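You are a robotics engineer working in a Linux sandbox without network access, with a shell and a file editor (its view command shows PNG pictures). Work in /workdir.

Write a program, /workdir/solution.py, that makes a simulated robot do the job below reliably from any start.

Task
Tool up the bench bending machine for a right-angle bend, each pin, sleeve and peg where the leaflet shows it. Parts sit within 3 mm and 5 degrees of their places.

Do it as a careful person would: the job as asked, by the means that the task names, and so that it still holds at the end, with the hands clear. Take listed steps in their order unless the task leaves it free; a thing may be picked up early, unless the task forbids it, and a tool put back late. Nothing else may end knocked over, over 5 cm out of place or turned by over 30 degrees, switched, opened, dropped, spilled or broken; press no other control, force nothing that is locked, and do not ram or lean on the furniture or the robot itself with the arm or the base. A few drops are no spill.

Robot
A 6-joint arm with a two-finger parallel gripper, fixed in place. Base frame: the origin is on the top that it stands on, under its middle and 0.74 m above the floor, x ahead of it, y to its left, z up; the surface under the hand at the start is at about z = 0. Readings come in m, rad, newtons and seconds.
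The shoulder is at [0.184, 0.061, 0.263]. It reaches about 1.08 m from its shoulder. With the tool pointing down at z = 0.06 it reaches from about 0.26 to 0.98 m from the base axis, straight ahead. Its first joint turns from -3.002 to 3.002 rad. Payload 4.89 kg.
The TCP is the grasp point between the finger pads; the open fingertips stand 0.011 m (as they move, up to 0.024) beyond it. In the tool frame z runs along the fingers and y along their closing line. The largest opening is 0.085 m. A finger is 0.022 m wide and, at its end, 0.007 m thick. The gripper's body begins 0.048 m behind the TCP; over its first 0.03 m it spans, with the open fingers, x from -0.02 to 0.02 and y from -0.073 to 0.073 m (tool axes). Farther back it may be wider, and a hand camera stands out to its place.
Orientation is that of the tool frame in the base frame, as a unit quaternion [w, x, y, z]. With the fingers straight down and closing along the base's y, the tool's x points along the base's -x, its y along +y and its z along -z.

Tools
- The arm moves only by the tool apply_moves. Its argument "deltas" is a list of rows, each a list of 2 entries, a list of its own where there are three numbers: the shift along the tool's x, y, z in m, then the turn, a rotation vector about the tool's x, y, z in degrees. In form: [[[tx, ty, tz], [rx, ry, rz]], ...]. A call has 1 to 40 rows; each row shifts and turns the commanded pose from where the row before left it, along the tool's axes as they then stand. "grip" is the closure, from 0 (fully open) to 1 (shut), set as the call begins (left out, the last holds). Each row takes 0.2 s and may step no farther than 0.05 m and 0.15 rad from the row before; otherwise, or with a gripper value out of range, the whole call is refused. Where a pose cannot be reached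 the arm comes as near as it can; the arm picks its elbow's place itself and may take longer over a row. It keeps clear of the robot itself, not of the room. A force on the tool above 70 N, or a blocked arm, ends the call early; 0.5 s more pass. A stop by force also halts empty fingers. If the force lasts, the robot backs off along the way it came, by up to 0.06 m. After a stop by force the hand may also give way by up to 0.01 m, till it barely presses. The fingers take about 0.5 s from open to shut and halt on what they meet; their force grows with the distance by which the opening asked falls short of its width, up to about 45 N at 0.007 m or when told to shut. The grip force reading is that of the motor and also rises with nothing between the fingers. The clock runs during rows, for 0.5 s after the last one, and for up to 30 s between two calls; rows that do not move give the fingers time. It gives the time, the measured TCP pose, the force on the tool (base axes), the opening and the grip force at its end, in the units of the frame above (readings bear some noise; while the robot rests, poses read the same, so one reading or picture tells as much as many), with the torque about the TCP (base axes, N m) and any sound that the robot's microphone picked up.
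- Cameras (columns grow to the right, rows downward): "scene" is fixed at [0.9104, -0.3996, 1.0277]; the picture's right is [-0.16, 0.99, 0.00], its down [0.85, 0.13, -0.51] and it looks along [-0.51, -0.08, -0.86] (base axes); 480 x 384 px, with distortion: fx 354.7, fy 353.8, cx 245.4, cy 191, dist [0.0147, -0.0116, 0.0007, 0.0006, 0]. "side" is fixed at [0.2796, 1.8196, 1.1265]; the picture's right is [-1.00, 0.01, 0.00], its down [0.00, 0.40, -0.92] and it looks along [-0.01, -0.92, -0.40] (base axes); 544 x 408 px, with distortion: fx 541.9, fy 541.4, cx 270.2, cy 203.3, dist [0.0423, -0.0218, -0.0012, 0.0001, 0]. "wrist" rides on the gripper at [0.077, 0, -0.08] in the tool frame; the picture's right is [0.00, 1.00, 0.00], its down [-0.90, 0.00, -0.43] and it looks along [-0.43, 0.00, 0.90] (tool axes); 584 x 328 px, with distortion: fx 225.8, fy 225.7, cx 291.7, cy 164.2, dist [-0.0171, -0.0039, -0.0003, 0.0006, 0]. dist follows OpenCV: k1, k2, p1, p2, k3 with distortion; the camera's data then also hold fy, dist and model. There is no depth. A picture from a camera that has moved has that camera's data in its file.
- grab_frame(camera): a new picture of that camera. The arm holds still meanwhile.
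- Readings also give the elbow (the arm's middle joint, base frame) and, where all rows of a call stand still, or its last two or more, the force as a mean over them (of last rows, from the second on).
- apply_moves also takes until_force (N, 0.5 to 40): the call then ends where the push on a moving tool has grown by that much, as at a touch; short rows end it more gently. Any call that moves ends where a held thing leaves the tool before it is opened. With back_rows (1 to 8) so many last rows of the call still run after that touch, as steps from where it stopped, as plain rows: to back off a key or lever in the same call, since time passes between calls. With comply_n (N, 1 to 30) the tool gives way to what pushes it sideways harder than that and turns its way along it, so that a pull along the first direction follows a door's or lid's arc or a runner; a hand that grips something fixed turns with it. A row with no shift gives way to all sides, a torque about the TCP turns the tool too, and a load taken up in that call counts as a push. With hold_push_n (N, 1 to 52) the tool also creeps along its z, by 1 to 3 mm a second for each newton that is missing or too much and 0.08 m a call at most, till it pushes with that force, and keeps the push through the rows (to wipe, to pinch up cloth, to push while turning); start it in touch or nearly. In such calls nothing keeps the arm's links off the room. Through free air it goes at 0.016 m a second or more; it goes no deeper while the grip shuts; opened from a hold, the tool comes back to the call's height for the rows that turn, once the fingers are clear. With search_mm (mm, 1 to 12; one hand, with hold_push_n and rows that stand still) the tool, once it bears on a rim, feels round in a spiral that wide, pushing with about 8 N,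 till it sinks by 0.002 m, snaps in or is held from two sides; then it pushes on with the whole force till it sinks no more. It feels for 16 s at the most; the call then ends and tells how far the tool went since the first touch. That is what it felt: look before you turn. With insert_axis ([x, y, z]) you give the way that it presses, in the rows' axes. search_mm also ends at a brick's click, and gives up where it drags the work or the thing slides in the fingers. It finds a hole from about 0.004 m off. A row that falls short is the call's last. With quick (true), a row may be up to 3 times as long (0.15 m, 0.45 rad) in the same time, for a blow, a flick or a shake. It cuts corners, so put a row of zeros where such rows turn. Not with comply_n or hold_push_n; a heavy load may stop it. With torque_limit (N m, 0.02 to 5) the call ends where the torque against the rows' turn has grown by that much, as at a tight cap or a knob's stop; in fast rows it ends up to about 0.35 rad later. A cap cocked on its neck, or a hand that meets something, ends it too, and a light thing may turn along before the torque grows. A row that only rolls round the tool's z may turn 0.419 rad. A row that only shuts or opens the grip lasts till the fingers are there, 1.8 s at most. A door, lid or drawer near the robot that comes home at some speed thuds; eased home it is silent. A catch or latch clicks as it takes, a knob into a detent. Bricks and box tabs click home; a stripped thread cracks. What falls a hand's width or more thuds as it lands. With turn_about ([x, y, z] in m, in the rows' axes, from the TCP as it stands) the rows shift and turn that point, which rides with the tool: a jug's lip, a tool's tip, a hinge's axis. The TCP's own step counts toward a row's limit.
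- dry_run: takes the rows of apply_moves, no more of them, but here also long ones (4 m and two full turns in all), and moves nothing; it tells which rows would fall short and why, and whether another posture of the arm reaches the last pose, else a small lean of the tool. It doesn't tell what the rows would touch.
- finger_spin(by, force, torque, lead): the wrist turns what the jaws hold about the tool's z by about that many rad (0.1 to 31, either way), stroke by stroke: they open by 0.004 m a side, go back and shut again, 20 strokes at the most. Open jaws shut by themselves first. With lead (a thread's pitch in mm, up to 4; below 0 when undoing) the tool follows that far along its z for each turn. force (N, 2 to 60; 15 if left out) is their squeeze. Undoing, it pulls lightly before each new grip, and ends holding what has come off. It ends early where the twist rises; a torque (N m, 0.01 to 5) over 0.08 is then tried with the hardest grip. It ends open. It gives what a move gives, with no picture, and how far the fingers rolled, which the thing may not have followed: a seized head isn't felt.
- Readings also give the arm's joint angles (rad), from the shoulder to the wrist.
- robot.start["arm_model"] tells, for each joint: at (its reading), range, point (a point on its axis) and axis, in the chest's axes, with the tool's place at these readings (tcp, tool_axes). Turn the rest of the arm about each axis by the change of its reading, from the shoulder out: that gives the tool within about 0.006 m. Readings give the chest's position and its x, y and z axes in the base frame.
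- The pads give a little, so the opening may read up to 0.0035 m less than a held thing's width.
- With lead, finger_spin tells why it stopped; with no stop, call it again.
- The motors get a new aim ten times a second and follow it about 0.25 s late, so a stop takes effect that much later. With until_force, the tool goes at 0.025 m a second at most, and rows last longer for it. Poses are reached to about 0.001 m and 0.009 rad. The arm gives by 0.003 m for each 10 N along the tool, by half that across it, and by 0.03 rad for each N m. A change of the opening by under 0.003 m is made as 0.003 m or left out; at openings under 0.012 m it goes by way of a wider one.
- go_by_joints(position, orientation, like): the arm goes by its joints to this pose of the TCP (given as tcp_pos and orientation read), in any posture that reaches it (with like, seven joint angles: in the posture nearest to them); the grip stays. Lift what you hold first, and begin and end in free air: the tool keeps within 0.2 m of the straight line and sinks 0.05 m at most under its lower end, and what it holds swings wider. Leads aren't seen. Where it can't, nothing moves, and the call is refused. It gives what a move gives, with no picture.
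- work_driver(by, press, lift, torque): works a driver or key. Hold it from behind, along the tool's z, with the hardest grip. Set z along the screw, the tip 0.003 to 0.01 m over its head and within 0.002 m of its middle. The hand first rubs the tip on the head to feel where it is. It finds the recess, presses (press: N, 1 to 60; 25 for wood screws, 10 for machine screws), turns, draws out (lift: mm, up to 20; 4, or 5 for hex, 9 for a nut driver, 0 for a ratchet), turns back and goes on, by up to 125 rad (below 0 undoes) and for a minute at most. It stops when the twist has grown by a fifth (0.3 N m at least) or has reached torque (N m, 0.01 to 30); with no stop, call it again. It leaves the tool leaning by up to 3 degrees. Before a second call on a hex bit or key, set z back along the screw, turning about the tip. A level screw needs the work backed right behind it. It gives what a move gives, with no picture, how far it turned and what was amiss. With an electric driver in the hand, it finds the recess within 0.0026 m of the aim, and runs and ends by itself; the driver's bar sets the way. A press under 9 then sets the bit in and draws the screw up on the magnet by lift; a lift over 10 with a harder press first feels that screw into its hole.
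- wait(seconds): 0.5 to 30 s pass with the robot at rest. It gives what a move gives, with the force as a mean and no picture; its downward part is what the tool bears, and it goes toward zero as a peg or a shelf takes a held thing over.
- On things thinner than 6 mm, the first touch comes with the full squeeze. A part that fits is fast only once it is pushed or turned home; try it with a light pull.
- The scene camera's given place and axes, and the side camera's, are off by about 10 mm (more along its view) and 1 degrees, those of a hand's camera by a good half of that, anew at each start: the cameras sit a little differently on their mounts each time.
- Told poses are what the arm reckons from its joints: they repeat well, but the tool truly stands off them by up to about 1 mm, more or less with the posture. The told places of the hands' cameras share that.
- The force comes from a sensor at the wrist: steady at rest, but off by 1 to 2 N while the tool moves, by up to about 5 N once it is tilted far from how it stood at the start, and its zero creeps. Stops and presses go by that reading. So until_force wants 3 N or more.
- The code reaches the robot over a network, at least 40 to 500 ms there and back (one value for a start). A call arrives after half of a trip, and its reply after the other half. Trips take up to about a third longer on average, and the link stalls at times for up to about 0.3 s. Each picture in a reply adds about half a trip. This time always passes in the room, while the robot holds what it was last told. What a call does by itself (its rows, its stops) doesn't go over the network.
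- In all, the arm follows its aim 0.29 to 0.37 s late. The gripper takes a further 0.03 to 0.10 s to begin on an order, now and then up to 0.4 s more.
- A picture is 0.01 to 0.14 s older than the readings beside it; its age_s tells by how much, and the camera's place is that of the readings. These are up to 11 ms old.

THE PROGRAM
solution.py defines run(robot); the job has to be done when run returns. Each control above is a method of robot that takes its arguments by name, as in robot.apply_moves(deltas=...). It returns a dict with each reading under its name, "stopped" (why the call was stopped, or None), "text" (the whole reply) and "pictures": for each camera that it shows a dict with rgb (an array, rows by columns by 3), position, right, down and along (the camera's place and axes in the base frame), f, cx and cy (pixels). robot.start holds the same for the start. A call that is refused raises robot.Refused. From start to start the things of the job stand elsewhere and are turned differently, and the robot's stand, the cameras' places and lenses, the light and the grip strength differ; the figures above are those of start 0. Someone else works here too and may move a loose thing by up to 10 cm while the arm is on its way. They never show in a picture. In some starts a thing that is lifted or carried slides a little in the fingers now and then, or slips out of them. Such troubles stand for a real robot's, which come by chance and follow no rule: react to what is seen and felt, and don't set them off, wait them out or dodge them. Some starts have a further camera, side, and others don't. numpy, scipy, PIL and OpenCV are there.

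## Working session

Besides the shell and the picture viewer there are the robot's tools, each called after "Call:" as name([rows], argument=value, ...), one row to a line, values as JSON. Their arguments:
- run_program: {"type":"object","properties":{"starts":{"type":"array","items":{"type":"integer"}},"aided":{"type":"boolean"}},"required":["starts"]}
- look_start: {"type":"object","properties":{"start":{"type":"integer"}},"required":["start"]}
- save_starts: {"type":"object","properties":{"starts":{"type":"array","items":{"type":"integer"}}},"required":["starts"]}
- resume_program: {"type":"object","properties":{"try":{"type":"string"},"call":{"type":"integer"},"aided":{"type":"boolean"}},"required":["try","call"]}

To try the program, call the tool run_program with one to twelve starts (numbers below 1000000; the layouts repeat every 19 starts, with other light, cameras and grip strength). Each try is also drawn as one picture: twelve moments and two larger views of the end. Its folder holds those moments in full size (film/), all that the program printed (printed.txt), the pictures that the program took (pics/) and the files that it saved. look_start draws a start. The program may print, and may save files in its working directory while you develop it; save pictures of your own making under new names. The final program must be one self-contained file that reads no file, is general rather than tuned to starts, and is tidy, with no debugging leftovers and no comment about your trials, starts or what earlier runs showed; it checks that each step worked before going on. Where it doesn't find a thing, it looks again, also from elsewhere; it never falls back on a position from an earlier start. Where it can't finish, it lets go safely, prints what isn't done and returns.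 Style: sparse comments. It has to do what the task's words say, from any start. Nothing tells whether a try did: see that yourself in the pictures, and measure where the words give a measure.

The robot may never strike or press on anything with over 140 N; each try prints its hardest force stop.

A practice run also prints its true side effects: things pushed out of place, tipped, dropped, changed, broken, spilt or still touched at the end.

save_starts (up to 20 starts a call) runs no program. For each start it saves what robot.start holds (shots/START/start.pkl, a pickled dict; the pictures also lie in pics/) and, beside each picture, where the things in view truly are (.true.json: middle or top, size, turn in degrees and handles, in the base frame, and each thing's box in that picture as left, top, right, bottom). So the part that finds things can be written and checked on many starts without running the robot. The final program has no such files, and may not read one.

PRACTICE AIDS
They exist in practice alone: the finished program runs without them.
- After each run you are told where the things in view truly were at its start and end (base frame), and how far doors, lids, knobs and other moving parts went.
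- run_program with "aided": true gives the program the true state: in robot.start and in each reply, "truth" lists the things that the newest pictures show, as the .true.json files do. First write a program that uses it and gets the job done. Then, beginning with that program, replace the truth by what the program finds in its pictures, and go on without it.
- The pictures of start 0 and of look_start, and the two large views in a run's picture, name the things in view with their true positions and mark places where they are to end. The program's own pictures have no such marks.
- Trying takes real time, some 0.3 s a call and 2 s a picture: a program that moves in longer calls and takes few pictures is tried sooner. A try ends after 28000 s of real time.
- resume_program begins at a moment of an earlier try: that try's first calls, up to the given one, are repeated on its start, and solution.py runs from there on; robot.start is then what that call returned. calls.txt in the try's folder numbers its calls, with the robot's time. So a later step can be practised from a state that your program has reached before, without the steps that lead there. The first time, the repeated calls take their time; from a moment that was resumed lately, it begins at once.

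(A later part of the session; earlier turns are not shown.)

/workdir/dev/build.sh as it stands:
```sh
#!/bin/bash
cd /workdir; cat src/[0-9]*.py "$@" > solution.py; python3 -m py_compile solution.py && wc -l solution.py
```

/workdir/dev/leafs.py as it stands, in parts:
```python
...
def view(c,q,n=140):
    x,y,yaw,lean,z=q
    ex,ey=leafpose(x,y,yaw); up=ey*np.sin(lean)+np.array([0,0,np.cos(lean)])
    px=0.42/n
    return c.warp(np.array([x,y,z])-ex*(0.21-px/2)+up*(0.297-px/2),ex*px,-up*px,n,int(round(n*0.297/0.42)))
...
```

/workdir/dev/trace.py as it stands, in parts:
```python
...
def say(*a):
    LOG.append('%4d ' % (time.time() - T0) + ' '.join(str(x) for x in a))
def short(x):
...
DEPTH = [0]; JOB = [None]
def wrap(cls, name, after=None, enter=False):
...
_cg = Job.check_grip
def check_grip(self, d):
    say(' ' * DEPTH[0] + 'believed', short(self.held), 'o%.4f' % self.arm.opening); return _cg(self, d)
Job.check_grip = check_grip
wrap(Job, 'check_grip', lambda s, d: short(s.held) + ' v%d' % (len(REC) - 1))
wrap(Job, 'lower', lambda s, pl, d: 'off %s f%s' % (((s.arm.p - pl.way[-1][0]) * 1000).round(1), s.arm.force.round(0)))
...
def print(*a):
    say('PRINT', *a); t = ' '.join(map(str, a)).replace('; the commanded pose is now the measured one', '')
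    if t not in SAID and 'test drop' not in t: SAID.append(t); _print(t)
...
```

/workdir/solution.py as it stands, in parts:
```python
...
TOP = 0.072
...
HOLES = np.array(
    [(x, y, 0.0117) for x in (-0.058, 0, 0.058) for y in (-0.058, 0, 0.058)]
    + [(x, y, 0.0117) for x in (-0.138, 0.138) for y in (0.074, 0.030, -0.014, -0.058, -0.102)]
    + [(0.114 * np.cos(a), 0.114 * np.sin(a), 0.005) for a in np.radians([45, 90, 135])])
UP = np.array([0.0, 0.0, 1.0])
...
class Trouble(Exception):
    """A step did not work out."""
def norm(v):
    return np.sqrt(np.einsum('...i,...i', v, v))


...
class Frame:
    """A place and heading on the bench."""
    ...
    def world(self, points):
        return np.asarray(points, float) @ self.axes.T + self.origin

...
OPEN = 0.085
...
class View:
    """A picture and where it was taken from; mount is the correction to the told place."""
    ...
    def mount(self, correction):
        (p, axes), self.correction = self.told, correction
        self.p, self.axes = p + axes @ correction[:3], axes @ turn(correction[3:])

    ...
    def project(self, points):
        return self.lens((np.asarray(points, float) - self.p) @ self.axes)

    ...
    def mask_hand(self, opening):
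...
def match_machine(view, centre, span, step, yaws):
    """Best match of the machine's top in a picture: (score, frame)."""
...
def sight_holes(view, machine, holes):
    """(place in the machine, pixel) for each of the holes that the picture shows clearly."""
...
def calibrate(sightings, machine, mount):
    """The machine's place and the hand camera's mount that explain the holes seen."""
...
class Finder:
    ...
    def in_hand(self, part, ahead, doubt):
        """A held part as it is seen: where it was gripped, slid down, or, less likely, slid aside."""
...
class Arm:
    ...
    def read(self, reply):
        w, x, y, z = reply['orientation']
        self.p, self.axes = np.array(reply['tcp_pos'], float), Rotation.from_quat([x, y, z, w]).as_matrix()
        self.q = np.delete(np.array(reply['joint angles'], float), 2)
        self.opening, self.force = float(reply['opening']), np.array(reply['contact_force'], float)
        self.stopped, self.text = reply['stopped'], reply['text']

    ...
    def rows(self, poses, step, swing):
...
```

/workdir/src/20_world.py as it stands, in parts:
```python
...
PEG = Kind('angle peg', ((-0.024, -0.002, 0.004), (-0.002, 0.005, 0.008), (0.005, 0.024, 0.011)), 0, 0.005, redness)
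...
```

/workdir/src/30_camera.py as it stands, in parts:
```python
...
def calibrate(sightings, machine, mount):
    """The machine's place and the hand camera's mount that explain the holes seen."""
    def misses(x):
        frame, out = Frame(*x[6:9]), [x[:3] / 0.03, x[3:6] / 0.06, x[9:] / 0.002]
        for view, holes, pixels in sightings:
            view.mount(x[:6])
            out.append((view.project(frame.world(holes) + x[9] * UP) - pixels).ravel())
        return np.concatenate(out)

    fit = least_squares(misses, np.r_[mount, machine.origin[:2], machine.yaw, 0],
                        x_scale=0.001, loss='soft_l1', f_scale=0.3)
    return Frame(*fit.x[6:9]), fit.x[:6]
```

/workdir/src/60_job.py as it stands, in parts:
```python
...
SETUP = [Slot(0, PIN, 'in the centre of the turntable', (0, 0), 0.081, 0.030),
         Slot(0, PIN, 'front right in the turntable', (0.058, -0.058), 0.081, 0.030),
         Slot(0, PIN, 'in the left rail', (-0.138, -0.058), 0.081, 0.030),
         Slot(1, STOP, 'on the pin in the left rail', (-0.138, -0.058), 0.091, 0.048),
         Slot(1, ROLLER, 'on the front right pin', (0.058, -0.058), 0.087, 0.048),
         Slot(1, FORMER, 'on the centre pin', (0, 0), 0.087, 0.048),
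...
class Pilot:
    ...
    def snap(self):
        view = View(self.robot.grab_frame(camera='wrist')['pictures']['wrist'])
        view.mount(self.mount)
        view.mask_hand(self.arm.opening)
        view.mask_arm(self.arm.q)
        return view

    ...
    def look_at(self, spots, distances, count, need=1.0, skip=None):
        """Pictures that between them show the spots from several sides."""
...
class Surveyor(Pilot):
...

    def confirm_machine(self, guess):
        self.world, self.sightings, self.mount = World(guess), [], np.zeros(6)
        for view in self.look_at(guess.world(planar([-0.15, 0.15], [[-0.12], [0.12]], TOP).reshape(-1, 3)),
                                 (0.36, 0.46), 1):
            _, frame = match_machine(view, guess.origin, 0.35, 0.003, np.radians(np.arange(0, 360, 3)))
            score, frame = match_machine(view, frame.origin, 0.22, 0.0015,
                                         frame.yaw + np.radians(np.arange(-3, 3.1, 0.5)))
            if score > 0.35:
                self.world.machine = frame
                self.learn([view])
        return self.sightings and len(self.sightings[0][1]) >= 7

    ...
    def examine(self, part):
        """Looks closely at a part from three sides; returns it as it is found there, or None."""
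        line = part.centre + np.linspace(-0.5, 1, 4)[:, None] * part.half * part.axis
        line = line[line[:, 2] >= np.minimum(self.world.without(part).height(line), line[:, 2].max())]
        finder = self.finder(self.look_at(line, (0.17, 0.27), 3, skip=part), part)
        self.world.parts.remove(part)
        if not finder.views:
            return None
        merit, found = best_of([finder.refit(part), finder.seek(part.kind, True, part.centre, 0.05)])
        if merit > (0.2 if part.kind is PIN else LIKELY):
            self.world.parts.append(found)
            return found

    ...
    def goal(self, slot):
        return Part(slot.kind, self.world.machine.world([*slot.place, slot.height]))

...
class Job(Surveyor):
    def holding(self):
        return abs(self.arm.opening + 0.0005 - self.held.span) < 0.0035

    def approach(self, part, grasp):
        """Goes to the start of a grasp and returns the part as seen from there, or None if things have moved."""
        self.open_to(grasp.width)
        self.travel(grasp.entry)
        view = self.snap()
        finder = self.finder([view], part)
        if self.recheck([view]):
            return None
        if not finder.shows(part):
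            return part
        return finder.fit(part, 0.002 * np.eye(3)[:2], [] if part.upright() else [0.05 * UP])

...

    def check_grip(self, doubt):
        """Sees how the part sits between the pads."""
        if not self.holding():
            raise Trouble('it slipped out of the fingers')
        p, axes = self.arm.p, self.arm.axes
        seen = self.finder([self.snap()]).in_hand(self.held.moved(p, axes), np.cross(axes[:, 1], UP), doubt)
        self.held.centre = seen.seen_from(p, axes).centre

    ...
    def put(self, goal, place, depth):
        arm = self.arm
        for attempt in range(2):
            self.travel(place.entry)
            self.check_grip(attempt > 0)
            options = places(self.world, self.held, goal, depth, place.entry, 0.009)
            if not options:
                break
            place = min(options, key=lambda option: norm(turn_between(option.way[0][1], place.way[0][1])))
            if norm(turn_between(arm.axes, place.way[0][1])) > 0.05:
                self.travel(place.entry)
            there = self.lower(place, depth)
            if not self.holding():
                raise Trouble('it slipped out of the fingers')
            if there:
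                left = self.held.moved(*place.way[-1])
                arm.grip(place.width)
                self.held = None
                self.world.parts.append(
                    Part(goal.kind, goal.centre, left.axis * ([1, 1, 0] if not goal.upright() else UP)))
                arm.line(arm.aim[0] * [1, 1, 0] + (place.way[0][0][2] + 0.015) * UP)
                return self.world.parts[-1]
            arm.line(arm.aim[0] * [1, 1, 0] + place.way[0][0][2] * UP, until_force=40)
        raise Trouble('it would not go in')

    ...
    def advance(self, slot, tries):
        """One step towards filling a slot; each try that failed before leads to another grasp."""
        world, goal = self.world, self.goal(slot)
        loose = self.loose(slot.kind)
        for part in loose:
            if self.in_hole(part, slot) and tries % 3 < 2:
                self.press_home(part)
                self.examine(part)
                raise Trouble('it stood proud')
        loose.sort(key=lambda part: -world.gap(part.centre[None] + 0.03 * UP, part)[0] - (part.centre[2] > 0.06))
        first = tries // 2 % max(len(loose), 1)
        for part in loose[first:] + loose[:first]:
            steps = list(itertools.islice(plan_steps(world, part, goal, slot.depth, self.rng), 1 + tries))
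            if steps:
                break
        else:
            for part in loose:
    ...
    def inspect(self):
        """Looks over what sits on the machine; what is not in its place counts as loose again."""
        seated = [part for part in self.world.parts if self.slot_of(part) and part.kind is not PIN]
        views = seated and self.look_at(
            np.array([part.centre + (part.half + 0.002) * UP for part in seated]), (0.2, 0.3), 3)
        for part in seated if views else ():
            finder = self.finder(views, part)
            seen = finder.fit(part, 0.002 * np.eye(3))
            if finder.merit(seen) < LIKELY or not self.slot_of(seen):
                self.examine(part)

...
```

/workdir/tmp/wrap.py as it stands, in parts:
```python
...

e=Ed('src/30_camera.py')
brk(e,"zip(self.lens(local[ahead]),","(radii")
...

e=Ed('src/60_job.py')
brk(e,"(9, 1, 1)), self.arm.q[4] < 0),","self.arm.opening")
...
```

```bash
cd /workdir && cat > dev/proud3.py <<'E'
import sys,json,glob,cv2,numpy as np
sys.path.insert(0,'/workdir')
from solution import *
np.set_printoptions(precision=4,suppress=True)
P='runs/036_start70020/pics/'
def load(n):
    d=json.load(open(P+'%03d_wrist.json'%n)); d['rgb']=cv2.imread(P+'%03d_wrist.png'%n)[...,::-1].copy()
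    v=View(d); v.mask_hand(OPEN); v.n=n; v.age=d.get('age_s'); return v
m=Frame(.1464,-.5299,2.208); mount=np.array([6,-0.1,-16.6,-1.8,-9.8,-6])/1000; S=[]
ns=[int(f[-13:-10]) for f in sorted(glob.glob(P+'*wrist.png'))][1:]
for n in ns:
    v=load(n)
    v.mount(mount); f=sight_holes(v,m,HOLES)
    if len(f)>=4: S.append((v,*map(np.array,zip(*f))))
for name,T in (('early',[s for s in S if s[0].n<=42]),('late',[s for s in S if s[0].n>42]),('first4',S[:4]),('first2',S[:2])):
    m2,mo=calibrate(T,m,mount); 
    r=np.vstack([ (s[0].mount(mo), s[0].project(m2.world(s[1]))-s[2])[1] for s in T])
    print(name,(m2.origin[:2]*1000).round(1),'%.2f'%np.degrees(m2.yaw),(mo*1000).round(1),'rms',r.std(0).round(2))
    if name=='late': ML,MO=m2,mo
for v,h,px in S:
    v.mount(MO)
    f=least_squares(lambda x:(v.project(ML.world(h)+x)-px).ravel(),np.zeros(3),x_scale=0.001,loss='soft_l1',f_scale=.3)
    print(v.n,len(h),'d%.2f'%norm(v.p-m.origin-TOP*UP),'head %4d'%np.degrees(np.arctan2(*v.axes[1::-1,0])),(f.x*1000).round(1),'rms %.2f'%f.fun.std())
E
python3 dev/proud3.py
```

```text
early [ 146.4 -529.9] 126.51 [  5.9  -0.1 -16.5  -1.7  -9.7  -6. ] rms [0.49 0.35]
late [ 148.7 -529.3] 126.62 [  6.1   0.7 -17.1  -1.2 -10.9  -8. ] rms [0.63 0.63]
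first4 [ 146.1 -530.1] 126.52 [  5.5   1.5 -17.1   2.6  -8.9  -5. ] rms [0.2 0.3]
first2 [ 148.4 -527.8] 127.18 [  4.9   0.4 -17.8   0.9   0.4 -15.7] rms [0.08 0.1 ]
4 18 d0.40 head   67 [-2.4 -0.8  1. ] rms 0.16
6 21 d0.37 head   40 [-1.9 -1.4  0.5] rms 0.14
9 21 d0.35 head  143 [-1.7 -0.3 -1. ] rms 0.12
11 22 d0.38 head  150 [-2.  -0.8 -1.3] rms 0.09
14 17 d0.38 head -137 [-2.3 -0.1 -0.9] rms 0.10
16 11 d0.49 head  -81 [-1.1 -0.1  0.7] rms 0.12
19 13 d0.49 head  -24 [-2.2 -1.3  0.3] rms 0.23
22 19 d0.38 head   80 [-2.3 -2.1 -1.5] rms 0.11
24 5 d0.49 head   23 [-3.2 -0.4  1. ] rms 0.12
31 5 d0.46 head -172 [-1.3 -1.2  1. ] rms 0.04
34 10 d0.46 head   91 [-3.  -0.2  0.5] rms 0.13
37 19 d0.21 head  129 [-2.1 -0.1  0.2] rms 0.19
39 17 d0.23 head -140 [-1.8  0.   0.6] rms 0.18
42 8 d0.23 head   28 [-2.2  0.2  0.1] rms 0.22
56 14 d0.22 head -100 [-0.2  0.   0.6] rms 0.16
65 15 d0.24 head -100 [ 0.1 -0.1  1. ] rms 0.14
68 15 d0.19 head  -52 [0.1 0.  0. ] rms 0.21
71 9 d0.20 head -166 [-0.   0.1 -0. ] rms 0.18
75 10 d0.19 head  107 [-0.3  0.1  0.7] rms 0.39
121 13 d0.25 head  -59 [0.2 0.1 1.3] rms 0.19
128 14 d0.26 head  -59 [-0.1 -0.2  1.2] rms 0.19
131 10 d0.23 head   -1 [0.3 0.1 1. ] rms 0.29
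133 8 d0.23 head   79 [0.  0.2 1.8] rms 0.27
136 8 d0.17 head -158 [ 0.   0.4 -0.3] rms 0.20
146 6 d0.29 head  -59 [0.1 0.4 0.2] rms 0.07
156 8 d0.30 head  -60 [0.3 0.1 0.8] rms 0.16
159 10 d0.28 head  -78 [-0.   0.2  1. ] rms 0.11
161 10 d0.29 head -160 [ 0.2 -0.1  0.4] rms 0.16
164 4 d0.17 head   41 [0.3 0.6 1.5] rms 0.14
175 5 d0.19 head   36 [0.3 0.  1.2] rms 0.15
177 8 d0.27 head  159 [ 0.5  0.7 -0.4] rms 0.22
179 5 d0.28 head  -74 [0.  0.2 0.5] rms 0.14
190 7 d0.30 head  -97 [0.1 0.4 0.4] rms 0.10
193 8 d0.23 head  -40 [-0.2 -0.3  0.1] rms 0.20
195 5 d0.18 head   34 [ 0.4 -0.   1.7] rms 0.17
198 10 d0.24 head   15 [ 0.1 -0.2  0.5] rms 0.20
208 9 d0.24 head    9 [0.2 0.1 0.6] rms 0.16
217 9 d0.25 head   10 [ 0.2 -0.1  0.8] rms 0.19
220 8 d0.25 head   -2 [0.3 0.4 0.4] rms 0.17
223 4 d0.30 head  -82 [0.2 0.5 0.3] rms 0.12
236 4 d0.23 head   83 [0.2 0.5 0.4] rms 0.07
238 10 d0.31 head  174 [ 0.3  0.5 -0.6] rms 0.20
240 5 d0.30 head  -68 [0.1 0.4 0.2] rms 0.15
251 9 d0.28 head  -60 [0.4 0.1 0.8] rms 0.15
253 8 d0.27 head -136 [ 0.2 -0.1  0.8] rms 0.12
255 7 d0.19 head   17 [0.2 0.3 1.7] rms 0.16
259 7 d0.30 head  -67 [0.2 0.1 0.9] rms 0.15
267 5 d0.30 head  -70 [0.2 0.1 0.6] rms 0.12
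277 5 d0.31 head  -70 [0.4 0.5 0.8] rms 0.13
280 12 d0.26 head  -26 [0.1 0.3 0.5] rms 0.26
284 8 d0.30 head -160 [ 0.2  0.1 -0. ] rms 0.17
295 8 d0.27 head  -84 [-0.1  0.   1. ] rms 0.11
297 9 d0.25 head    6 [0.4 0.2 0.8] rms 0.19
299 5 d0.19 head   67 [ 0.4 -0.1  0.7] rms 0.11
310 5 d0.23 head   96 [0.3 0.  0.1] rms 0.15
312 9 d0.29 head  178 [ 0.2  0.5 -0.4] rms 0.21
314 4 d0.25 head   -3 [0.3 0.3 1.2] rms 0.11
326 15 d0.28 head  140 [-1.6 -0.5 -0.3] rms 0.17
331 16 d0.30 head  140 [-1.4 -0.6 -0.2] rms 0.18
346 6 d0.26 head   30 [ 0.3  0.2 -0.2] rms 0.17
352 7 d0.28 head   30 [0.2 0.1 0.1] rms 0.11
368 10 d0.24 head  140 [-1.7  0.2  1.4] rms 0.12
378 11 d0.26 head  141 [-1.5  0.   1.3] rms 0.13
381 9 d0.21 head   99 [-2.   0.3 -0.8] rms 0.30
383 8 d0.21 head   14 [-2.2 -0.1  0.2] rms 0.27
387 7 d0.22 head -169 [-1.8  0.5 -0.8] rms 0.13
403 11 d0.20 head  -89 [-0.5  0.   0.2] rms 0.18
421 9 d0.18 head  -89 [-0.3  0.2  0.4] rms 0.15
425 11 d0.27 head  -59 [0.2 0.4 0.1] rms 0.22
427 10 d0.28 head -170 [ 0.4  0.2 -0.5] rms 0.15
429 11 d0.25 head   25 [-0.1 -0.1  1.1] rms 0.19
431 9 d0.21 head   -2 [0.3 0.2 1. ] rms 0.17
433 8 d0.22 head   82 [-0.4 -0.4  0.6] rms 0.41
435 10 d0.21 head  166 [ 0.2  0.1 -0.4] rms 0.22
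438 15 d0.23 head  -52 [ 0.  -0.1  0.7] rms 0.21
445 11 d0.22 head  -50 [ 0.2 -0.2  0.7] rms 0.19
453 14 d0.24 head  -50 [-0.   0.1  0.8] rms 0.16
456 10 d0.34 head  -62 [0.3 0.1 0.4] rms 0.11
458 6 d0.24 head -174 [-0.1  0.1 -0.2] rms 0.14
460 15 d0.27 head  -30 [-0.5 -0.5 -0.7] rms 0.20
```

```bash
cd /workdir && python3 - <<'E'
import glob
ns=[int(f[-13:-10]) for f in sorted(glob.glob('runs/036_start70020/pics/*wrist.png'))][1:]
k=0;out=[]
for l in open('runs/036_start70020/calls.txt'):
    if 'grab_frame' in l: out.append(str(ns[k]) if k<len(ns) else '?'); k+=1
    elif 'go_by_joints' in l: out.append('\nFLIP')
print(' '.join(out), k, len(ns))
E
for d in runs/035* runs/036*; do echo $d $(grep -c go_by_joints $d/calls.txt) $(tail -1 $d/calls.txt) $(wc -l < $d/printed.txt); done
```

```text
4 6 9 11 14 16 19 22 24 27 31 34 37 39 42 
FLIP 49 56 65 68 71 75 78 96 98 101 103 106 108 111 114 121 128 131 133 136 139 146 156 159 161 164 175 177 179 190 193 195 198 208 217 220 223 225 236 238 240 251 253 255 259 267 277 280 282 284 295 297 299 310 312 314 
FLIP 320 326 331 
FLIP 337 346 352 
FLIP 358 368 378 381 383 387 
FLIP 392 394 403 421 425 427 429 431 433 435 438 445 453 456 458 460 99 99
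runs/035_start70001 4 181 387.4 s apply_moves 0
runs/035_start70002 4 180 381.2 s apply_moves 0
runs/035_start70003 2 209 420.1 s apply_moves 1
runs/035_start70004 0 244 504.7 s apply_moves 2
runs/035_start70005 0 185 357.6 s apply_moves 0
runs/035_start70006 0 228 481.6 s apply_moves 0
runs/035_start70007 2 259 520.4 s apply_moves 2
runs/035_start70008 0 213 491.5 s apply_moves 0
runs/035_start70009 2 182 374.5 s apply_moves 0
runs/035_start70010 0 241 466.7 s apply_moves 2
runs/035_start70011 0 204 404.4 s apply_moves 0
runs/035_start70012 2 189 402.2 s apply_moves 0
runs/036_start70013 0 193 361.0 s apply_moves 0
runs/036_start70014 1 248 514.2 s apply_moves 1
runs/036_start70015 2 265 591.7 s apply_moves 1
runs/036_start70016 0 184 398.2 s apply_moves 0
runs/036_start70017 0 239 497.5 s apply_moves 2
runs/036_start70018 0 213 550.8 s apply_moves 1
runs/036_start70019 4 222 468.8 s apply_moves 0
runs/036_start70020 5 413 965.1 s apply_moves 7
runs/036_start70025 0 275 568.5 s apply_moves 1
runs/036_start70027 0 214 436.6 s apply_moves 0
runs/036_start70044 0 316 734.3 s apply_moves 2
runs/036_start70046 0 214 535.5 s apply_moves 0
```

```bash
cd /workdir && cat > dev/bias.py <<'E'
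import sys,json,glob,cv2,numpy as np
sys.path.insert(0,'/workdir')
from solution import *
from multiprocessing import Pool
np.set_printoptions(precision=4,suppress=True,linewidth=200)
def one(d):
    cv2.setNumThreads(1)
    P=d+'/pics/'
    def load(n):
        j=json.load(open(P+'%03d_wrist.json'%n)); j['rgb']=cv2.imread(P+'%03d_wrist.png'%n)[...,::-1].copy()
        v=View(j); v.mask_hand(OPEN); v.n=n; return v
    ns=[int(f[-13:-10]) for f in sorted(glob.glob(P+'*wrist.png'))][1:]
    flips=[];fl=False
    for l in open(d+'/calls.txt'):
        if 'grab_frame' in l: flips.append(fl)
        elif 'go_by_joints' in l: fl=not fl
    v=load(ns[0]); c=v.p+v.axes[:,2]*(TOP-v.p[2])/v.axes[2,2]
    _,m=match_machine(v,c,0.45,0.003,np.radians(np.arange(0,360,3)))
    _,m=match_machine(v,m.origin,0.22,0.0015,m.yaw+np.radians(np.arange(-3,3.1,.5)))
    mount=np.zeros(6);S=[];rows=[]
    for k,(n,fl) in enumerate(zip(ns,flips)):
        v=load(n); v.mount(mount); f=sight_holes(v,m,HOLES)
        if len(f)<4: continue
        h,px=map(np.array,zip(*f))
        if k<15 and not fl:
            S.append((v,h,px)); m,mount=calibrate(S,m,mount)
        else:
            x=least_squares(lambda x:(v.project(m.world(h)+x)-px).ravel(),np.zeros(3),x_scale=0.001,loss='soft_l1',f_scale=.3).x
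            rows.append((fl,len(h),norm(v.p-m.world(h).mean(0)),*x*1000))
    R=np.array(rows); R=R[R[:,2]<0.32]; out=d[-5:]
    for fl in (0,1):
        r=R[R[:,0]==fl]
        if len(r): out+='  %s n%2d mean%s sd%s max %.1f'%('F' if fl else 'N',len(r),r[:,3:].mean(0).round(1),r[:,3:].std(0).round(1),norm(r[:,3:5]).max())
    return out
if __name__=='__main__':
    for o in Pool(4).imap(one,sorted(glob.glob('runs/03[56]*'))): print(o)
E
nproc; OMP_NUM_THREADS=1 OPENBLAS_NUM_THREADS=1 python3 dev/bias.py
```

```text
2
70001  N n13 mean[-0.1  0.2 -0.8] sd[0.2 0.2 0.2] max 0.7  F n 4 mean[-0.8 -0.2 -0.3] sd[0.2 0.2 0.2] max 1.0
70002  N n13 mean[-0.   0.1  0.4] sd[0.1 0.1 0.2] max 0.4  F n 4 mean[ 0.3 -0.   0.6] sd[0.1 0.1 0. ] max 0.3
70003  N n18 mean[-0.   0.   0.1] sd[0.1 0.2 0.2] max 0.4  F n 2 mean[-0.   0.1  0.2] sd[0. 0. 0.] max 0.1
70004  N n25 mean[ 0.1 -0.1 -0.5] sd[0.2 0.2 0.3] max 0.6
70005  N n17 mean[ 0.1 -0.1 -0.1] sd[0.2 0.2 0.2] max 0.5
70006  N n18 mean[ 0. -0. -0.] sd[0.3 0.2 0.2] max 0.6
70007  N n24 mean[-0.1  0.2  0.5] sd[0.2 0.2 0.2] max 0.5  F n 2 mean[0.1 0.7 0.9] sd[0.  0.1 0. ] max 0.8
70008  N n20 mean[ 0.1 -0.1  0.1] sd[0.1 0.1 0.1] max 0.4
70009  N n15 mean[-0.1  0.1 -0.4] sd[0.1 0.1 0.3] max 0.4  F n 2 mean[ 0.2 -0.3 -0.3] sd[0.  0.1 0.2] max 0.4
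70010  N n22 mean[0.  0.1 0. ] sd[0.1 0.1 0.2] max 0.3
70011  N n26 mean[-0.1 -0.1 -0. ] sd[0.2 0.1 0.3] max 0.6
70012  N n18 mean[-0.1 -0.4 -0. ] sd[0.2 0.2 0.3] max 0.8  F n 2 mean[-0.5 -0.4  0.1] sd[0.  0.  0.1] max 0.6
70013  N n16 mean[-0.1 -0.  -0.4] sd[0.3 0.2 0.2] max 0.8
70014  F n19 mean[-0.   0.2 -0.9] sd[0.3 0.1 0.4] max 0.8
70015  N n29 mean[ 0.2  0.  -0.1] sd[0.2 0.2 0.3] max 0.5  F n 2 mean[0.  0.2 0. ] sd[0.1 0.1 0.1] max 0.4
70016  N n16 mean[0.  0.1 0. ] sd[0.2 0.1 0.1] max 0.5
70017  N n19 mean[0.  0.2 0.6] sd[0.2 0.2 0.2] max 0.6
70018  N n19 mean[0.  0.  0.3] sd[0.1 0.2 0.2] max 0.4
70019  N n15 mean[-0.2  0.2  0.2] sd[0.2 0.2 0.3] max 0.7  F n 7 mean[-0.1  0.3  0.1] sd[0.2 0.2 0.2] max 0.5
70020  N n 7 mean[ 0.3  0.4 -0.4] sd[0.2 0.5 1. ] max 1.2  F n59 mean[ 2.7  0.9 -0.3] sd[0.3 0.3 0.5] max 3.6
70025  N n23 mean[-0.   0.1  0.2] sd[0.2 0.2 0.2] max 0.7
70027  N n20 mean[ 0.   0.  -0.1] sd[0.1 0.1 0.2] max 0.4
70044  N n28 mean[-0.2  0.2  0.3] sd[0.4 0.4 0.3] max 1.2
70046  N n20 mean[0.1 0.  0. ] sd[0.2 0.1 0.2] max 0.5
```

```bash
cd /workdir && python3 - <<'E'
import re
def sub(f,a,b):
    s=open(f).read(); assert s.count(a)==1,(f,a,s.count(a)); open(f,'w').write(s.replace(a,b))
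sub('src/30_camera.py','''    return Frame(*fit.x[6:9]), fit.x[:6]
''','''    return Frame(*fit.x[6:9]), fit.x[:6]


def machine_shift(views, machine):
    """How far aside the nearby holes in the pictures put the machine; zero if they are too few."""
    found = [(view, machine.world(at), pixel) for view in views for at, pixel in sight_holes(view, machine, HOLES)
             if norm(machine.world(at) - view.p) < 0.33]
    if len(found) < 5:
        return np.zeros(3)
    fit = least_squares(lambda x: np.concatenate([view.project(place + x) - pixel for view, place, pixel in found]),
                        np.zeros(3), x_scale=0.001, loss='soft_l1', f_scale=0.3)
    return fit.x * [1, 1, 0] * (np.median(np.abs(fit.fun)) < 0.7)
''')
sub('src/60_job.py','''    def confirm_machine(self, guess):
''','''    def realign(self, views):
        """The arm's readings are off by an amount that changes with its posture; the machine's place follows it."""
        machine = self.world.machine
        shift = machine_shift(views, machine)
        for part in filter(self.slot_of, self.world.parts):
            part.centre = part.centre + shift
        self.world.machine = Frame(*(machine.origin + shift)[:2], machine.yaw)
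        return shift

    def confirm_machine(self, guess):
''')
sub('src/60_job.py','''        finder = self.finder(self.look_at(line, (0.17, 0.27), 3, skip=part), part)
        self.world.parts.remove(part)
        if not finder.views:
            return None
''','''        views = self.look_at(line, (0.17, 0.27), 3, skip=part)
        self.realign(views)
        self.world.parts.remove(part)
        if not views:
            return None
        finder = self.finder(views)
''')
sub('src/60_job.py','''    def check_grip(self, doubt):
        """Sees how the part sits between the pads."""
        if not self.holding():
            raise Trouble('it slipped out of the fingers')
        p, axes = self.arm.p, self.arm.axes
        seen = self.finder([self.snap()]).in_hand(''','''    def check_grip(self, view, doubt):
        """Sees how the part sits between the pads."""
        if not self.holding():
            raise Trouble('it slipped out of the fingers')
        p, axes = self.arm.p, self.arm.axes
        seen = self.finder([view]).in_hand(''')
sub('src/60_job.py','''            self.check_grip(attempt > 0)
''','''            view = self.snap()
            self.check_grip(view, attempt > 0)
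            goal.centre = goal.centre + self.realign([view])
''')
sub('src/60_job.py','''(0.2, 0.3), 3)
        for part in seated if views else ():''','''(0.2, 0.3), 3)
        self.realign(views)
        for part in seated if views else ():''')
sub('src/60_job.py',"raise Trouble('it stood proud')","raise Trouble('it did not look seated')")
sub('dev/trace.py','''def check_grip(self, d):
    say(' ' * DEPTH[0] + 'believed', short(self.held), 'o%.4f' % self.arm.opening); return _cg(self, d)''','''def check_grip(self, v, d):
    say(' ' * DEPTH[0] + 'believed', short(self.held), 'o%.4f' % self.arm.opening); return _cg(self, v, d)''')
sub('dev/trace.py',"wrap(Job, 'check_grip', lambda s, d:","_ra = Job.realign\ndef realign(self, views):\n    r = _ra(self, views); say(' ' * DEPTH[0] + 'REALIGN', short(views), (r * 1000).round(1), short(self.world.machine)); return r\nJob.realign = realign\nwrap(Job, 'check_grip', lambda s, v, d:")
E
dev/build.sh; awk 'length>120' solution.py
cat > dev/bias2.py <<'E'
import sys,json,glob,cv2,numpy as np
sys.path.insert(0,'/workdir')
from solution import *
from multiprocessing import Pool
np.set_printoptions(precision=4,suppress=True,linewidth=200)
def one(d):
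    cv2.setNumThreads(1)
    P=d+'/pics/'
    def load(n):
        j=json.load(open(P+'%03d_wrist.json'%n)); j['rgb']=cv2.imread(P+'%03d_wrist.png'%n)[...,::-1].copy()
        v=View(j); v.n=n; return v
    ns=[int(f[-13:-10]) for f in sorted(glob.glob(P+'*wrist.png'))][1:]
    v=load(ns[0]); v.mask_hand(OPEN); c=v.p+v.axes[:,2]*(TOP-v.p[2])/v.axes[2,2]
    _,m=match_machine(v,c,0.45,0.003,np.radians(np.arange(0,360,3)))
    _,m=match_machine(v,m.origin,0.22,0.0015,m.yaw+np.radians(np.arange(-3,3.1,.5)))
    mount=np.zeros(6);S=[];rows=[]
    for k,n in enumerate(ns):
        v=load(n); v.mount(mount)
        if k<15:
            v.mask_hand(OPEN); f=sight_holes(v,m,HOLES)
            if len(f)<4: continue
            S.append((v,*map(np.array,zip(*f)))); m,mount=calibrate(S,m,mount)
        else: rows.append(machine_shift([v],m)*1000)
    R=np.array(rows); r=R[norm(R)>0]
    return '%s %d/%d mean%s worst from mean %.1f'%(d[-5:],len(r),len(R),r.mean(0)[:2].round(1),norm(r-r.mean(0)).max())
if __name__=='__main__':
    for o in Pool(2).imap(one,sorted(glob.glob('runs/03[56]*'))): print(o)
E
OMP_NUM_THREADS=1 OPENBLAS_NUM_THREADS=1 python3 dev/bias2.py
```

```text
1893 solution.py
70001 17/24 mean[-0.2  0.1] worst from mean 0.8
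70002 17/24 mean[0.1 0.1] worst from mean 0.4
70003 19/31 mean[-0.  0.] worst from mean 0.4
70004 24/46 mean[ 0.1 -0.1] worst from mean 0.6
70005 17/24 mean[ 0.1 -0.1] worst from mean 0.4
70006 18/36 mean[ 0. -0.] worst from mean 0.7
70007 25/49 mean[-0.   0.2] worst from mean 0.6
70008 20/32 mean[ 0.1 -0.1] worst from mean 0.3
70009 17/24 mean[-0.   0.1] worst from mean 0.5
70010 21/40 mean[0.1 0.1] worst from mean 0.3
70011 25/33 mean[-0.1 -0.1] worst from mean 0.5
70012 19/27 mean[-0.1 -0.4] worst from mean 0.5
70013 17/27 mean[-0.1 -0. ] worst from mean 0.8
70014 18/44 mean[-0.   0.2] worst from mean 0.7
70015 26/48 mean[0.2 0.1] worst from mean 0.4
70016 17/24 mean[0.  0.1] worst from mean 0.5
70017 17/43 mean[-0.   0.2] worst from mean 0.5
70018 19/35 mean[0.  0.1] worst from mean 0.4
70019 21/36 mean[-0.2  0.2] worst from mean 0.6
70020 62/84 mean[2.4 0.9] worst from mean 2.3
70025 22/50 mean[-0.   0.1] worst from mean 0.6
70027 19/33 mean[ 0. -0.] worst from mean 0.3
70044 27/56 mean[-0.2  0.2] worst from mean 1.1
70046 19/32 mean[0.1 0. ] worst from mean 0.5
```

```bash
cd /workdir && dev/build.sh dev/trace.py
```

```text
1998 solution.py
```

Call:
run_program(starts=[70020,5009])

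```text
start 70020: the program ran to its end; ended at 442 s after 183 calls; force stops 0; side effects: none; picture: runs/037_start70020/film.png
truly, at the start (base frame, m): hardened pin middle [0.478, -0.712, 0.039], turned 42.0 degrees; large former middle [-0.132, -0.297, 0.015], turned -39.0 degrees; hardened pin middle [0.464, -0.596, 0.039], turned -103.0 degrees; bright roller middle [0.106, -0.234, 0.015], turned -132.0 degrees; hardened pin middle [0.471, -0.643, 0.039], turned 142.0 degrees; stop sleeve middle [-0.08, -0.371, 0.019], turned 89.0 degrees; angle peg middle [0.393, -0.53, 0.024], turned -25.0 degrees; leaflet middle [-0.256, -0.43, 0.133], turned 132.0 degrees
truly, at the end (base frame, m): hardened pin middle [0.148, -0.528, 0.081], turned 17.0 degrees; large former middle [0.148, -0.528, 0.087], turned 34.0 degrees; hardened pin middle [0.276, -0.605, 0.081], turned -118.0 degrees; bright roller middle [0.16, -0.447, 0.087], turned -107.0 degrees; hardened pin middle [0.16, -0.447, 0.081], turned 120.0 degrees; stop sleeve middle [0.276, -0.605, 0.091], turned 155.0 degrees; angle peg middle [0.056, -0.596, 0.074], turned -62.0 degrees; pin holder middle [0.373, -0.74, 0.014], turned 127.0 degrees
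cpu 38 views 39 machine F[ 148.8 -529.4] 126.5

start 5009: the program ran to its end; ended at 413 s after 216 calls; force stops 0; side effects: none; picture: runs/037_start5009/film.png
truly, at the start (base frame, m): hardened pin middle [0.146, 0.76, 0.039], turned 148.0 degrees; large former middle [0.275, 0.134, 0.015], turned -14.0 degrees; hardened pin middle [0.171, 0.601, 0.039], turned 74.0 degrees; bright roller middle [0.279, -0.008, 0.015], turned -109.0 degrees; hardened pin middle [0.312, 0.719, 0.039], turned 17.0 degrees; stop sleeve middle [0.22, 0.068, 0.019], turned -178.0 degrees; angle peg middle [0.418, 0.628, 0.011], turned -171.0 degrees
truly, at the end (base frame, m): hardened pin middle [0.247, 0.321, 0.081], turned 115.0 degrees; large former middle [0.315, 0.366, 0.087], turned 31.0 degrees; hardened pin middle [0.283, 0.513, 0.081], turned 62.0 degrees; bright roller middle [0.247, 0.321, 0.087], turned -32.0 degrees; hardened pin middle [0.314, 0.367, 0.081], turned -15.0 degrees; stop sleeve middle [0.282, 0.513, 0.091], turned -164.0 degrees; angle peg middle [0.426, 0.346, 0.074], turned -45.0 degrees; pin holder middle [0.424, 0.706, 0.014], turned -83.0 degrees
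cpu 46 views 47 machine F[314.3 366.6] 259.3
```

```bash
cd /workdir && grep -E "REALIGN|flip_wrist|lower|press|PRINT" runs/037_start70020/log.txt | cut -c1-170; echo; grep -E "REALIGN|flip_wrist|lower|press|PRINT|put\(" runs/037_start5009/log.txt | cut -c1-170; cat dev/x8.py; grep -n "grab_frame" runs/033_start5009/calls.txt | sed -n 55,90p | tr '\n' ';'; tail -60 runs/033_start5009/log.txt | cut -c1-170
```

```text
 134   flip_wrist([-1.205  0.973  0.966  1.939  1.571  1.675]) -> None p[ 437.5 -557.7  347.9] o0.0439
 160   REALIGN [v16] [ 2.6  0.3 -0. ] F[ 149.  -529.6] 126.5
 174   lower(cost 0.0 lean 0 , 0.03) -> True off [ 0.1  0.3 -0.2] f[0. 1. 4.]
 207   REALIGN [v19] [0.3 0.4 0. ] F[ 149.3 -529.3] 126.5
 220   lower(cost 0.0 lean 0 , 0.03) -> True off [ 0.2 -0.4 -1.1] f[-3.  3.  2.]
 251   REALIGN [v22] [-0.2  0.7 -0. ] F[ 149.1 -528.6] 126.5
 265   lower(cost 0.0 lean 0 , 0.03) -> True off [ 0.1  0.  -0. ] f[-0.  2.  4.]
 283   flip_wrist([-1.861  0.587  1.835 -0.703 -2.094  1.538]) -> None p[ 391.6 -558.2  320.6] o0.0620
 328   REALIGN [v25] [-2.  -1.4 -0. ] F[ 147.1 -530. ] 126.5
 346   lower(cost 0.5 lean 30 F, 0.048) -> True off [ 0.4  0.  -0.3] f[0. 1. 2.]
 361   flip_wrist([-1.741  0.149  2.353  1.998  1.72  -0.263]) -> None p[ 490.5 -330.6  350.5] o0.0624
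 393   REALIGN [v28] [ 1.4  1.7 -0. ] F[ 148.6 -528.3] 126.5
 403   lower(cost 0.0 lean 29 , 0.048) -> True off [-0.3 -0.2 -2.4] f[ 0.  3. -1.]
 418   flip_wrist([-1.822  0.673  1.91  -0.698 -2.346  1.77 ]) -> None p[ 463.7 -500.8  307.4] o0.0825
 466   REALIGN [v31] [-2.  -1.5  0. ] F[ 146.5 -529.8] 126.5
 481   lower(cost 0.5 lean 44 F, 0.048) -> True off [ 0.3 -0.1  0.8] f[ 0.  0. -4.]
 495   flip_wrist([-1.228  0.566  1.758  2.324  1.571 -0.836]) -> None p[ 574.  -339.8  336.1] o0.0455
 527   REALIGN [v34] [ 1.7  0.9 -0. ] F[ 148.3 -528.9] 126.5
 574    press(10, 5) -> None p[  57.3 -597.3  103.1] f[-3.  4. 10.] 
 574   lower(cost 0.0 lean 0 , 0.022) -> True off [ 0.8 -0.7  1.1] f[-3.  4. 10.]
 594   press(48, 0) -> None p[  56.  -597.2  123.4] f[ 3. 12. 48.] 
 600   press(48, 0.00012) -> None p[  56.  -596.9  123.4] f[ 2. 10. 47.] 
 607   press(48, 0.00012) -> None p[  56.  -596.3  123.2] f[ 1.  6. 46.] 
 610  press_home(le peg@[  56.6 -596.7   74. ] ax[-0.  0.  1.]) -> 0.0008727 p[  56.9 -594.1  141.9] o0.0000
 628  REALIGN [v36, v37, v38] [ 0.6 -0.5 -0. ] F[ 148.8 -529.4] 126.5
 636 PRINT cpu 38 views 39 machine F[ 148.8 -529.4] 126.5

 142  put(pin@[314.1 366.5  81. ] ax[0. 0. 1.], cost 0.1 lean 0 , 0.03)
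 151   REALIGN [v15] [0. 0. 0.] F[314.2 366.5] 259.3
 164   lower(cost 0.0 lean 0 , 0.03) -> True off [-0.1  0.3  0.6] f[ 0.  1. -2.]
 184  put(pin@[246.4 320.3  81. ] ax[0. 0. 1.], cost 0.2 lean 0 , 0.03)
 194   REALIGN [v18] [ 0.  -0.1 -0. ] F[314.2 366.5] 259.3
 207   lower(cost 0.0 lean 0 , 0.03) -> True off [0.4 0.1 0.3] f[ 0.  1. -2.]
 229  put(pin@[282.9 512.8  81. ] ax[0. 0. 1.], cost 0.0 lean 0 , 0.03)
 234   REALIGN [v21] [ 0.5 -0.1 -0. ] F[314.7 366.3] 259.3
 246   lower(cost 0.0 lean 0 , 0.03) -> True off [ 0.4  0.8 -0.6] f[-0. -0.  1.]
 275  put(sleeve@[283.4 512.7  91. ] ax[0. 0. 1.], cost 0.2 lean 29 , 0.048)
 288   REALIGN [v24] [-0.2  0.2  0. ] F[314.4 366.5] 259.3
 302   lower(cost 0.0 lean 30 , 0.048) -> True off [-0.7 -0.3  1.4] f[ 0.  1. -3.]
 335  put(roller@[246.6 320.3  87. ] ax[0. 0. 1.], cost 0.1 lean 22 , 0.048)
 345   REALIGN [v27] [-0.2 -0.2 -0. ] F[314.3 366.3] 259.3
 361   lower(cost 0.0 lean 22 , 0.048) -> True off [ 0.4 -0.2  0.4] f[-0.  1. -3.]
 393  put(former@[314.3 366.3  87. ] ax[0. 0. 1.], cost 0.1 lean 14 , 0.048)
 401   REALIGN [v30] [0.1 0.3 0. ] F[314.4 366.6] 259.3
 418   lower(cost 0.0 lean 14 , 0.048) -> True off [-0.1 -0.7 -0.2] f[-0.  1. -5.]
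 436    REALIGN [v32, v33, v34] [-0.3 -0.1  0. ] F[314.1 366.5] 259.3
 462  put(le peg@[572.3 439.8  11. ] ax[-0.5   0.87  0.  ], cost 0.2 lean 0 , 0)
 475   REALIGN [v36] [0. 0. 0.] F[314.1 366.5] 259.3
 485   lower(cost 0.0 lean 0 , 0) -> True off [ 0.8  0.6 -0.1] f[-1.  0.  6.]
 505    REALIGN [v38, v39, v40] [0. 0. 0.] F[314.1 366.5] 259.3
 532  put(le peg@[426.1 345.3  74. ] ax[0. 0. 1.], cost 0.3 lean 52 , 0.022)
 544   REALIGN [v42] [-0.   0.3  0. ] F[314.1 366.8] 259.3
 558   lower(cost 0.0 lean 52 , 0.022) -> True off [0.2 0.1 1.2] f[ 1. -2.  5.]
 578   press(48, 0) -> None p[426.4 346.  121.9] f[-12.  -6.  47.] 
 584   press(48, 0.00012) -> None p[426.2 346.  121.9] f[-9. -4. 49.] 
 589   press(48, 0.00012) -> None p[426.1 345.9 121.9] f[-6. -2. 48.] 
 591  press_home(le peg@[426.1 345.6  74. ] ax[ 0. -0.  1.]) -> -0.0004273 p[423.4 344.4 143. ] o0.0000
 607  REALIGN [v44, v45, v46] [ 0.2 -0.2 -0. ] F[314.3 366.6] 259.3
 613 PRINT cpu 46 views 47 machine F[314.3 366.6] 259.3


# ==== development only: experiments on the seated peg
NAMES = {'hardened pin': PIN, 'stop sleeve': STOP, 'bright roller': ROLLER, 'large former': FORMER, 'angle peg': PEG}
class Wrap:
    def __init__(s, r): s.r = r
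    def __getattr__(s, n): return getattr(s.r, n)
def setup(robot):
    np.set_printoptions(precision=1, suppress=True)
    robot = Wrap(robot); shot = robot.grab_frame(camera='wrist')
    robot.start = dict(robot.apply_moves(deltas=[STILL]), pictures=shot['pictures'])
    T = {(t['name'], tuple(t['centre'])): t for t in shot['truth'] + robot.grab_frame(camera='scene')['truth']}.values()
    at = {t['name']: np.array(t['centre']) for t in T}
    d = at['angle peg'] - at['large former']
    job = Job(robot); w = job.world = World(Frame(*at['large former'][:2], np.arctan2(d[1], d[0]) - np.pi / 2)); w.ceiling = 0
    w.parts = [Part(NAMES[t['name']], t['centre']) for t in T if t['name'] in NAMES]
    for t in T:
        if t['name'] == 'leaflet':
            f = Frame(*t['centre'][:2], np.radians(t['yaw'])); w.leaflet = Frame(*f.world([0, -.0965, 0])[:2], f.yaw)
    return job, [p for p in w.parts if p.kind is PEG][0]
def run(robot):
    job, peg = setup(robot); arm = job.arm; home = job.posture()
    def tell(label):
        job.travel(home); arm.grip(OPEN)
        print(label, [(t['centre'], t['tilt']) for t in robot.grab_frame(camera='wrist')['truth'] if t['name'] == 'angle peg'])
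    def push(force, shift=np.zeros(3), **o):
        arm.move([[(arm.axes.T @ shift / 6).tolist(), [0, 0, 0]]] * 6 + [STILL] * 2, hold_push_n=force, insert_axis=(-arm.axes[2]).tolist(), **o)
        arm.aim = arm.p, arm.axes
        print('   ', force, shift * 1000, 'p', arm.p * 1000, 'f', arm.force, (arm.stopped or '')[:80])
    def eased(force, give):
        push(force, arm.force * [1, 1, 0] * give)
    def cocking(d):
        def f(force, give):
            push(25, np.array(d) * (0.002 if give else 0))
        return f
    tell('as left')
    for name, f in (('eased', eased), ('-y', cocking((0, -1, 0))), ('eased', eased), ('+x', cocking((1, 0, 0))), ('eased', eased), ('-x+y', cocking((-.9, .9, 0))), ('eased', eased)):
        arm.press = f
        try: job.press_home(peg)
        except Trouble as e: print(e); arm.line(arm.p + 0.04 * UP)
        tell(name)
235:235 472.4 s grab_frame;237:237 475.6 s grab_frame;239:239 480.3 s grab_frame;241:241 487.8 s grab_frame;243:243 491.1 s grab_frame;245:245 494.5 s grab_frame;247:247 499.0 s grab_frame;250:250 505.0 s grab_frame;259:259 522.9 s grab_frame;265:265 532.5 s grab_frame;268:268 536.7 s grab_frame;275:275 552.1 s grab_frame;282:282 562.5 s grab_frame;285:285 567.4 s grab_frame;294:294 589.2 s grab_frame;300:300 596.2 s grab_frame;303:303 601.5 s grab_frame;305:305 605.4 s grab_frame;307:307 609.5 s grab_frame;310:310 620.3 s grab_frame;322:322 642.2 s grab_frame;324:324 645.2 s grab_frame;326:326 649.7 s grab_frame;329:329 661.9 s grab_frame;331:331 667.4 s grab_frame;333:333 671.0 s grab_frame;335:335 674.9 s grab_frame;338:338 687.4 s grab_frame;347:347 704.5 s grab_frame;355:355 713.2 s grab_frame;358:358 725.1 s grab_frame;364:364 737.7 s grab_frame;369:369 744.0 s grab_frame;372:372 752.7 s grab_frame;381:381 768.5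 s grab_frame;387:387 775.9 s grab_frame;tail: cannot open 'runs/033_start5009/log.txt' for reading: No such file or directory
```

```bash
cd /workdir && cat > dev/x9.py <<'E'


# ==== development only: resume with the first six parts seated
_survey = Job.survey
def survey(self):
    self.world.parts = [self.goal(slot) for slot in SETUP[:6]]
    seated = list(self.world.parts)
    self.missing = lambda: [] if any(p.kind is PEG for p in self.world.parts) else [PEG]
    _survey(self)
    for part, slot in zip(seated, SETUP): part.centre = self.goal(slot).centre
    del self.missing
Job.survey = survey
E
dev/build.sh dev/trace.py dev/x9.py
```

```text
2010 solution.py
```

Call:
resume_program(try="033_start5009", call=369)

```text
start 5009: the program ran to its end; ended at 1005 s after 114 calls; force stops 0; side effects: none; picture: runs/038_start5009/film.png
truly, at the start (base frame, m): hardened pin middle [0.146, 0.76, 0.039], turned 148.0 degrees; large former middle [0.275, 0.134, 0.015], turned -14.0 degrees; hardened pin middle [0.171, 0.601, 0.039], turned 74.0 degrees; bright roller middle [0.279, -0.008, 0.015], turned -109.0 degrees; hardened pin middle [0.312, 0.719, 0.039], turned 17.0 degrees; stop sleeve middle [0.22, 0.068, 0.019], turned -178.0 degrees; angle peg middle [0.418, 0.628, 0.011], turned -171.0 degrees
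truly, at the end (base frame, m): hardened pin middle [0.247, 0.32, 0.081], turned 118.0 degrees; large former middle [0.314, 0.366, 0.087], turned 18.0 degrees; hardened pin middle [0.283, 0.514, 0.081], turned 59.0 degrees; bright roller middle [0.247, 0.321, 0.087], turned -27.0 degrees; hardened pin middle [0.314, 0.366, 0.081], turned -11.0 degrees; stop sleeve middle [0.283, 0.514, 0.091], turned -54.0 degrees; angle peg middle [0.426, 0.346, 0.074], turned 48.0 degrees
The angle peg in the 90 degree hole: stopped on the way: stopped in row 31: the held thing left the tool
cpu 35 views 37 machine F[314.1 366.4] 259.2
```

```bash
cd /workdir && grep -E "examine ->|lower|press_home|PRINT|put\(|pick\(" runs/038_start5009/log.txt | cut -c1-170; dev/build.sh; md5sum solution.py; cp solution.py tmp/final_v3.py; python3 -m pyflakes solution.py 2>/dev/null; grep -nE "open\(|pickle|truth|imwrite" solution.py
```

```text
 956 examine -> le peg@[549.7 322.   24. ] ax[ 0.  0. -1.] 
 996  pick(le peg@[550.  321.6  24. ] ax[ 0.  0. -1.], cost 1.2 lean 59 ) -> None p[553.4 335.7 109. ] o0.0215
 996  put(le peg@[ 89.5 470.2  11. ] ax[-0.34  0.94  0.  ], cost 0.7 lean -30 , 0)
1008  put(le peg@[ 89.5 470.2  11. ] ax[-0.34  0.94  0.  ], cost 0.7 lean -30 , 0) !! Trouble('stopped on the way: stopped in row 31: the held thing left the tool; the co
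1008 PRINT The angle peg in the 90 degree hole: stopped on the way: stopped in row 31: the held thing left the tool; the commanded pose is now the measured one
1054  examine -> le peg@[ 95.6 466.9   9.8] ax[-0.57  0.81  0.15] 
1077  pick(le peg@[ 95.6 466.9   9.8] ax[-0.56  0.81  0.15], cost 1.0 lean 52 ) -> None p[ 80.4 487.  111.2] o0.0220
1077  put(le peg@[426.1 345.2  74. ] ax[0. 0. 1.], cost 0.2 lean -28 , 0.022)
1105   lower(cost 0.0 lean -28 , 0.022) -> True off [-2.  -0.1  1.7] f[-0. -0.  0.]
1132  press_home(le peg@[426.4 345.5  74. ] ax[-0. -0.  1.]) -> -0.0002273 p[425.1 343.5 143.3] o0.0000
1148   examine -> le peg@[425.7 345.5  74. ] ax[ 0. -0.  1.] 
1171 PRINT cpu 35 views 37 machine F[314.1 366.4] 259.2
1893 solution.py
0f8d4da6eee25b102a9564b161e6a3ad  solution.py
```

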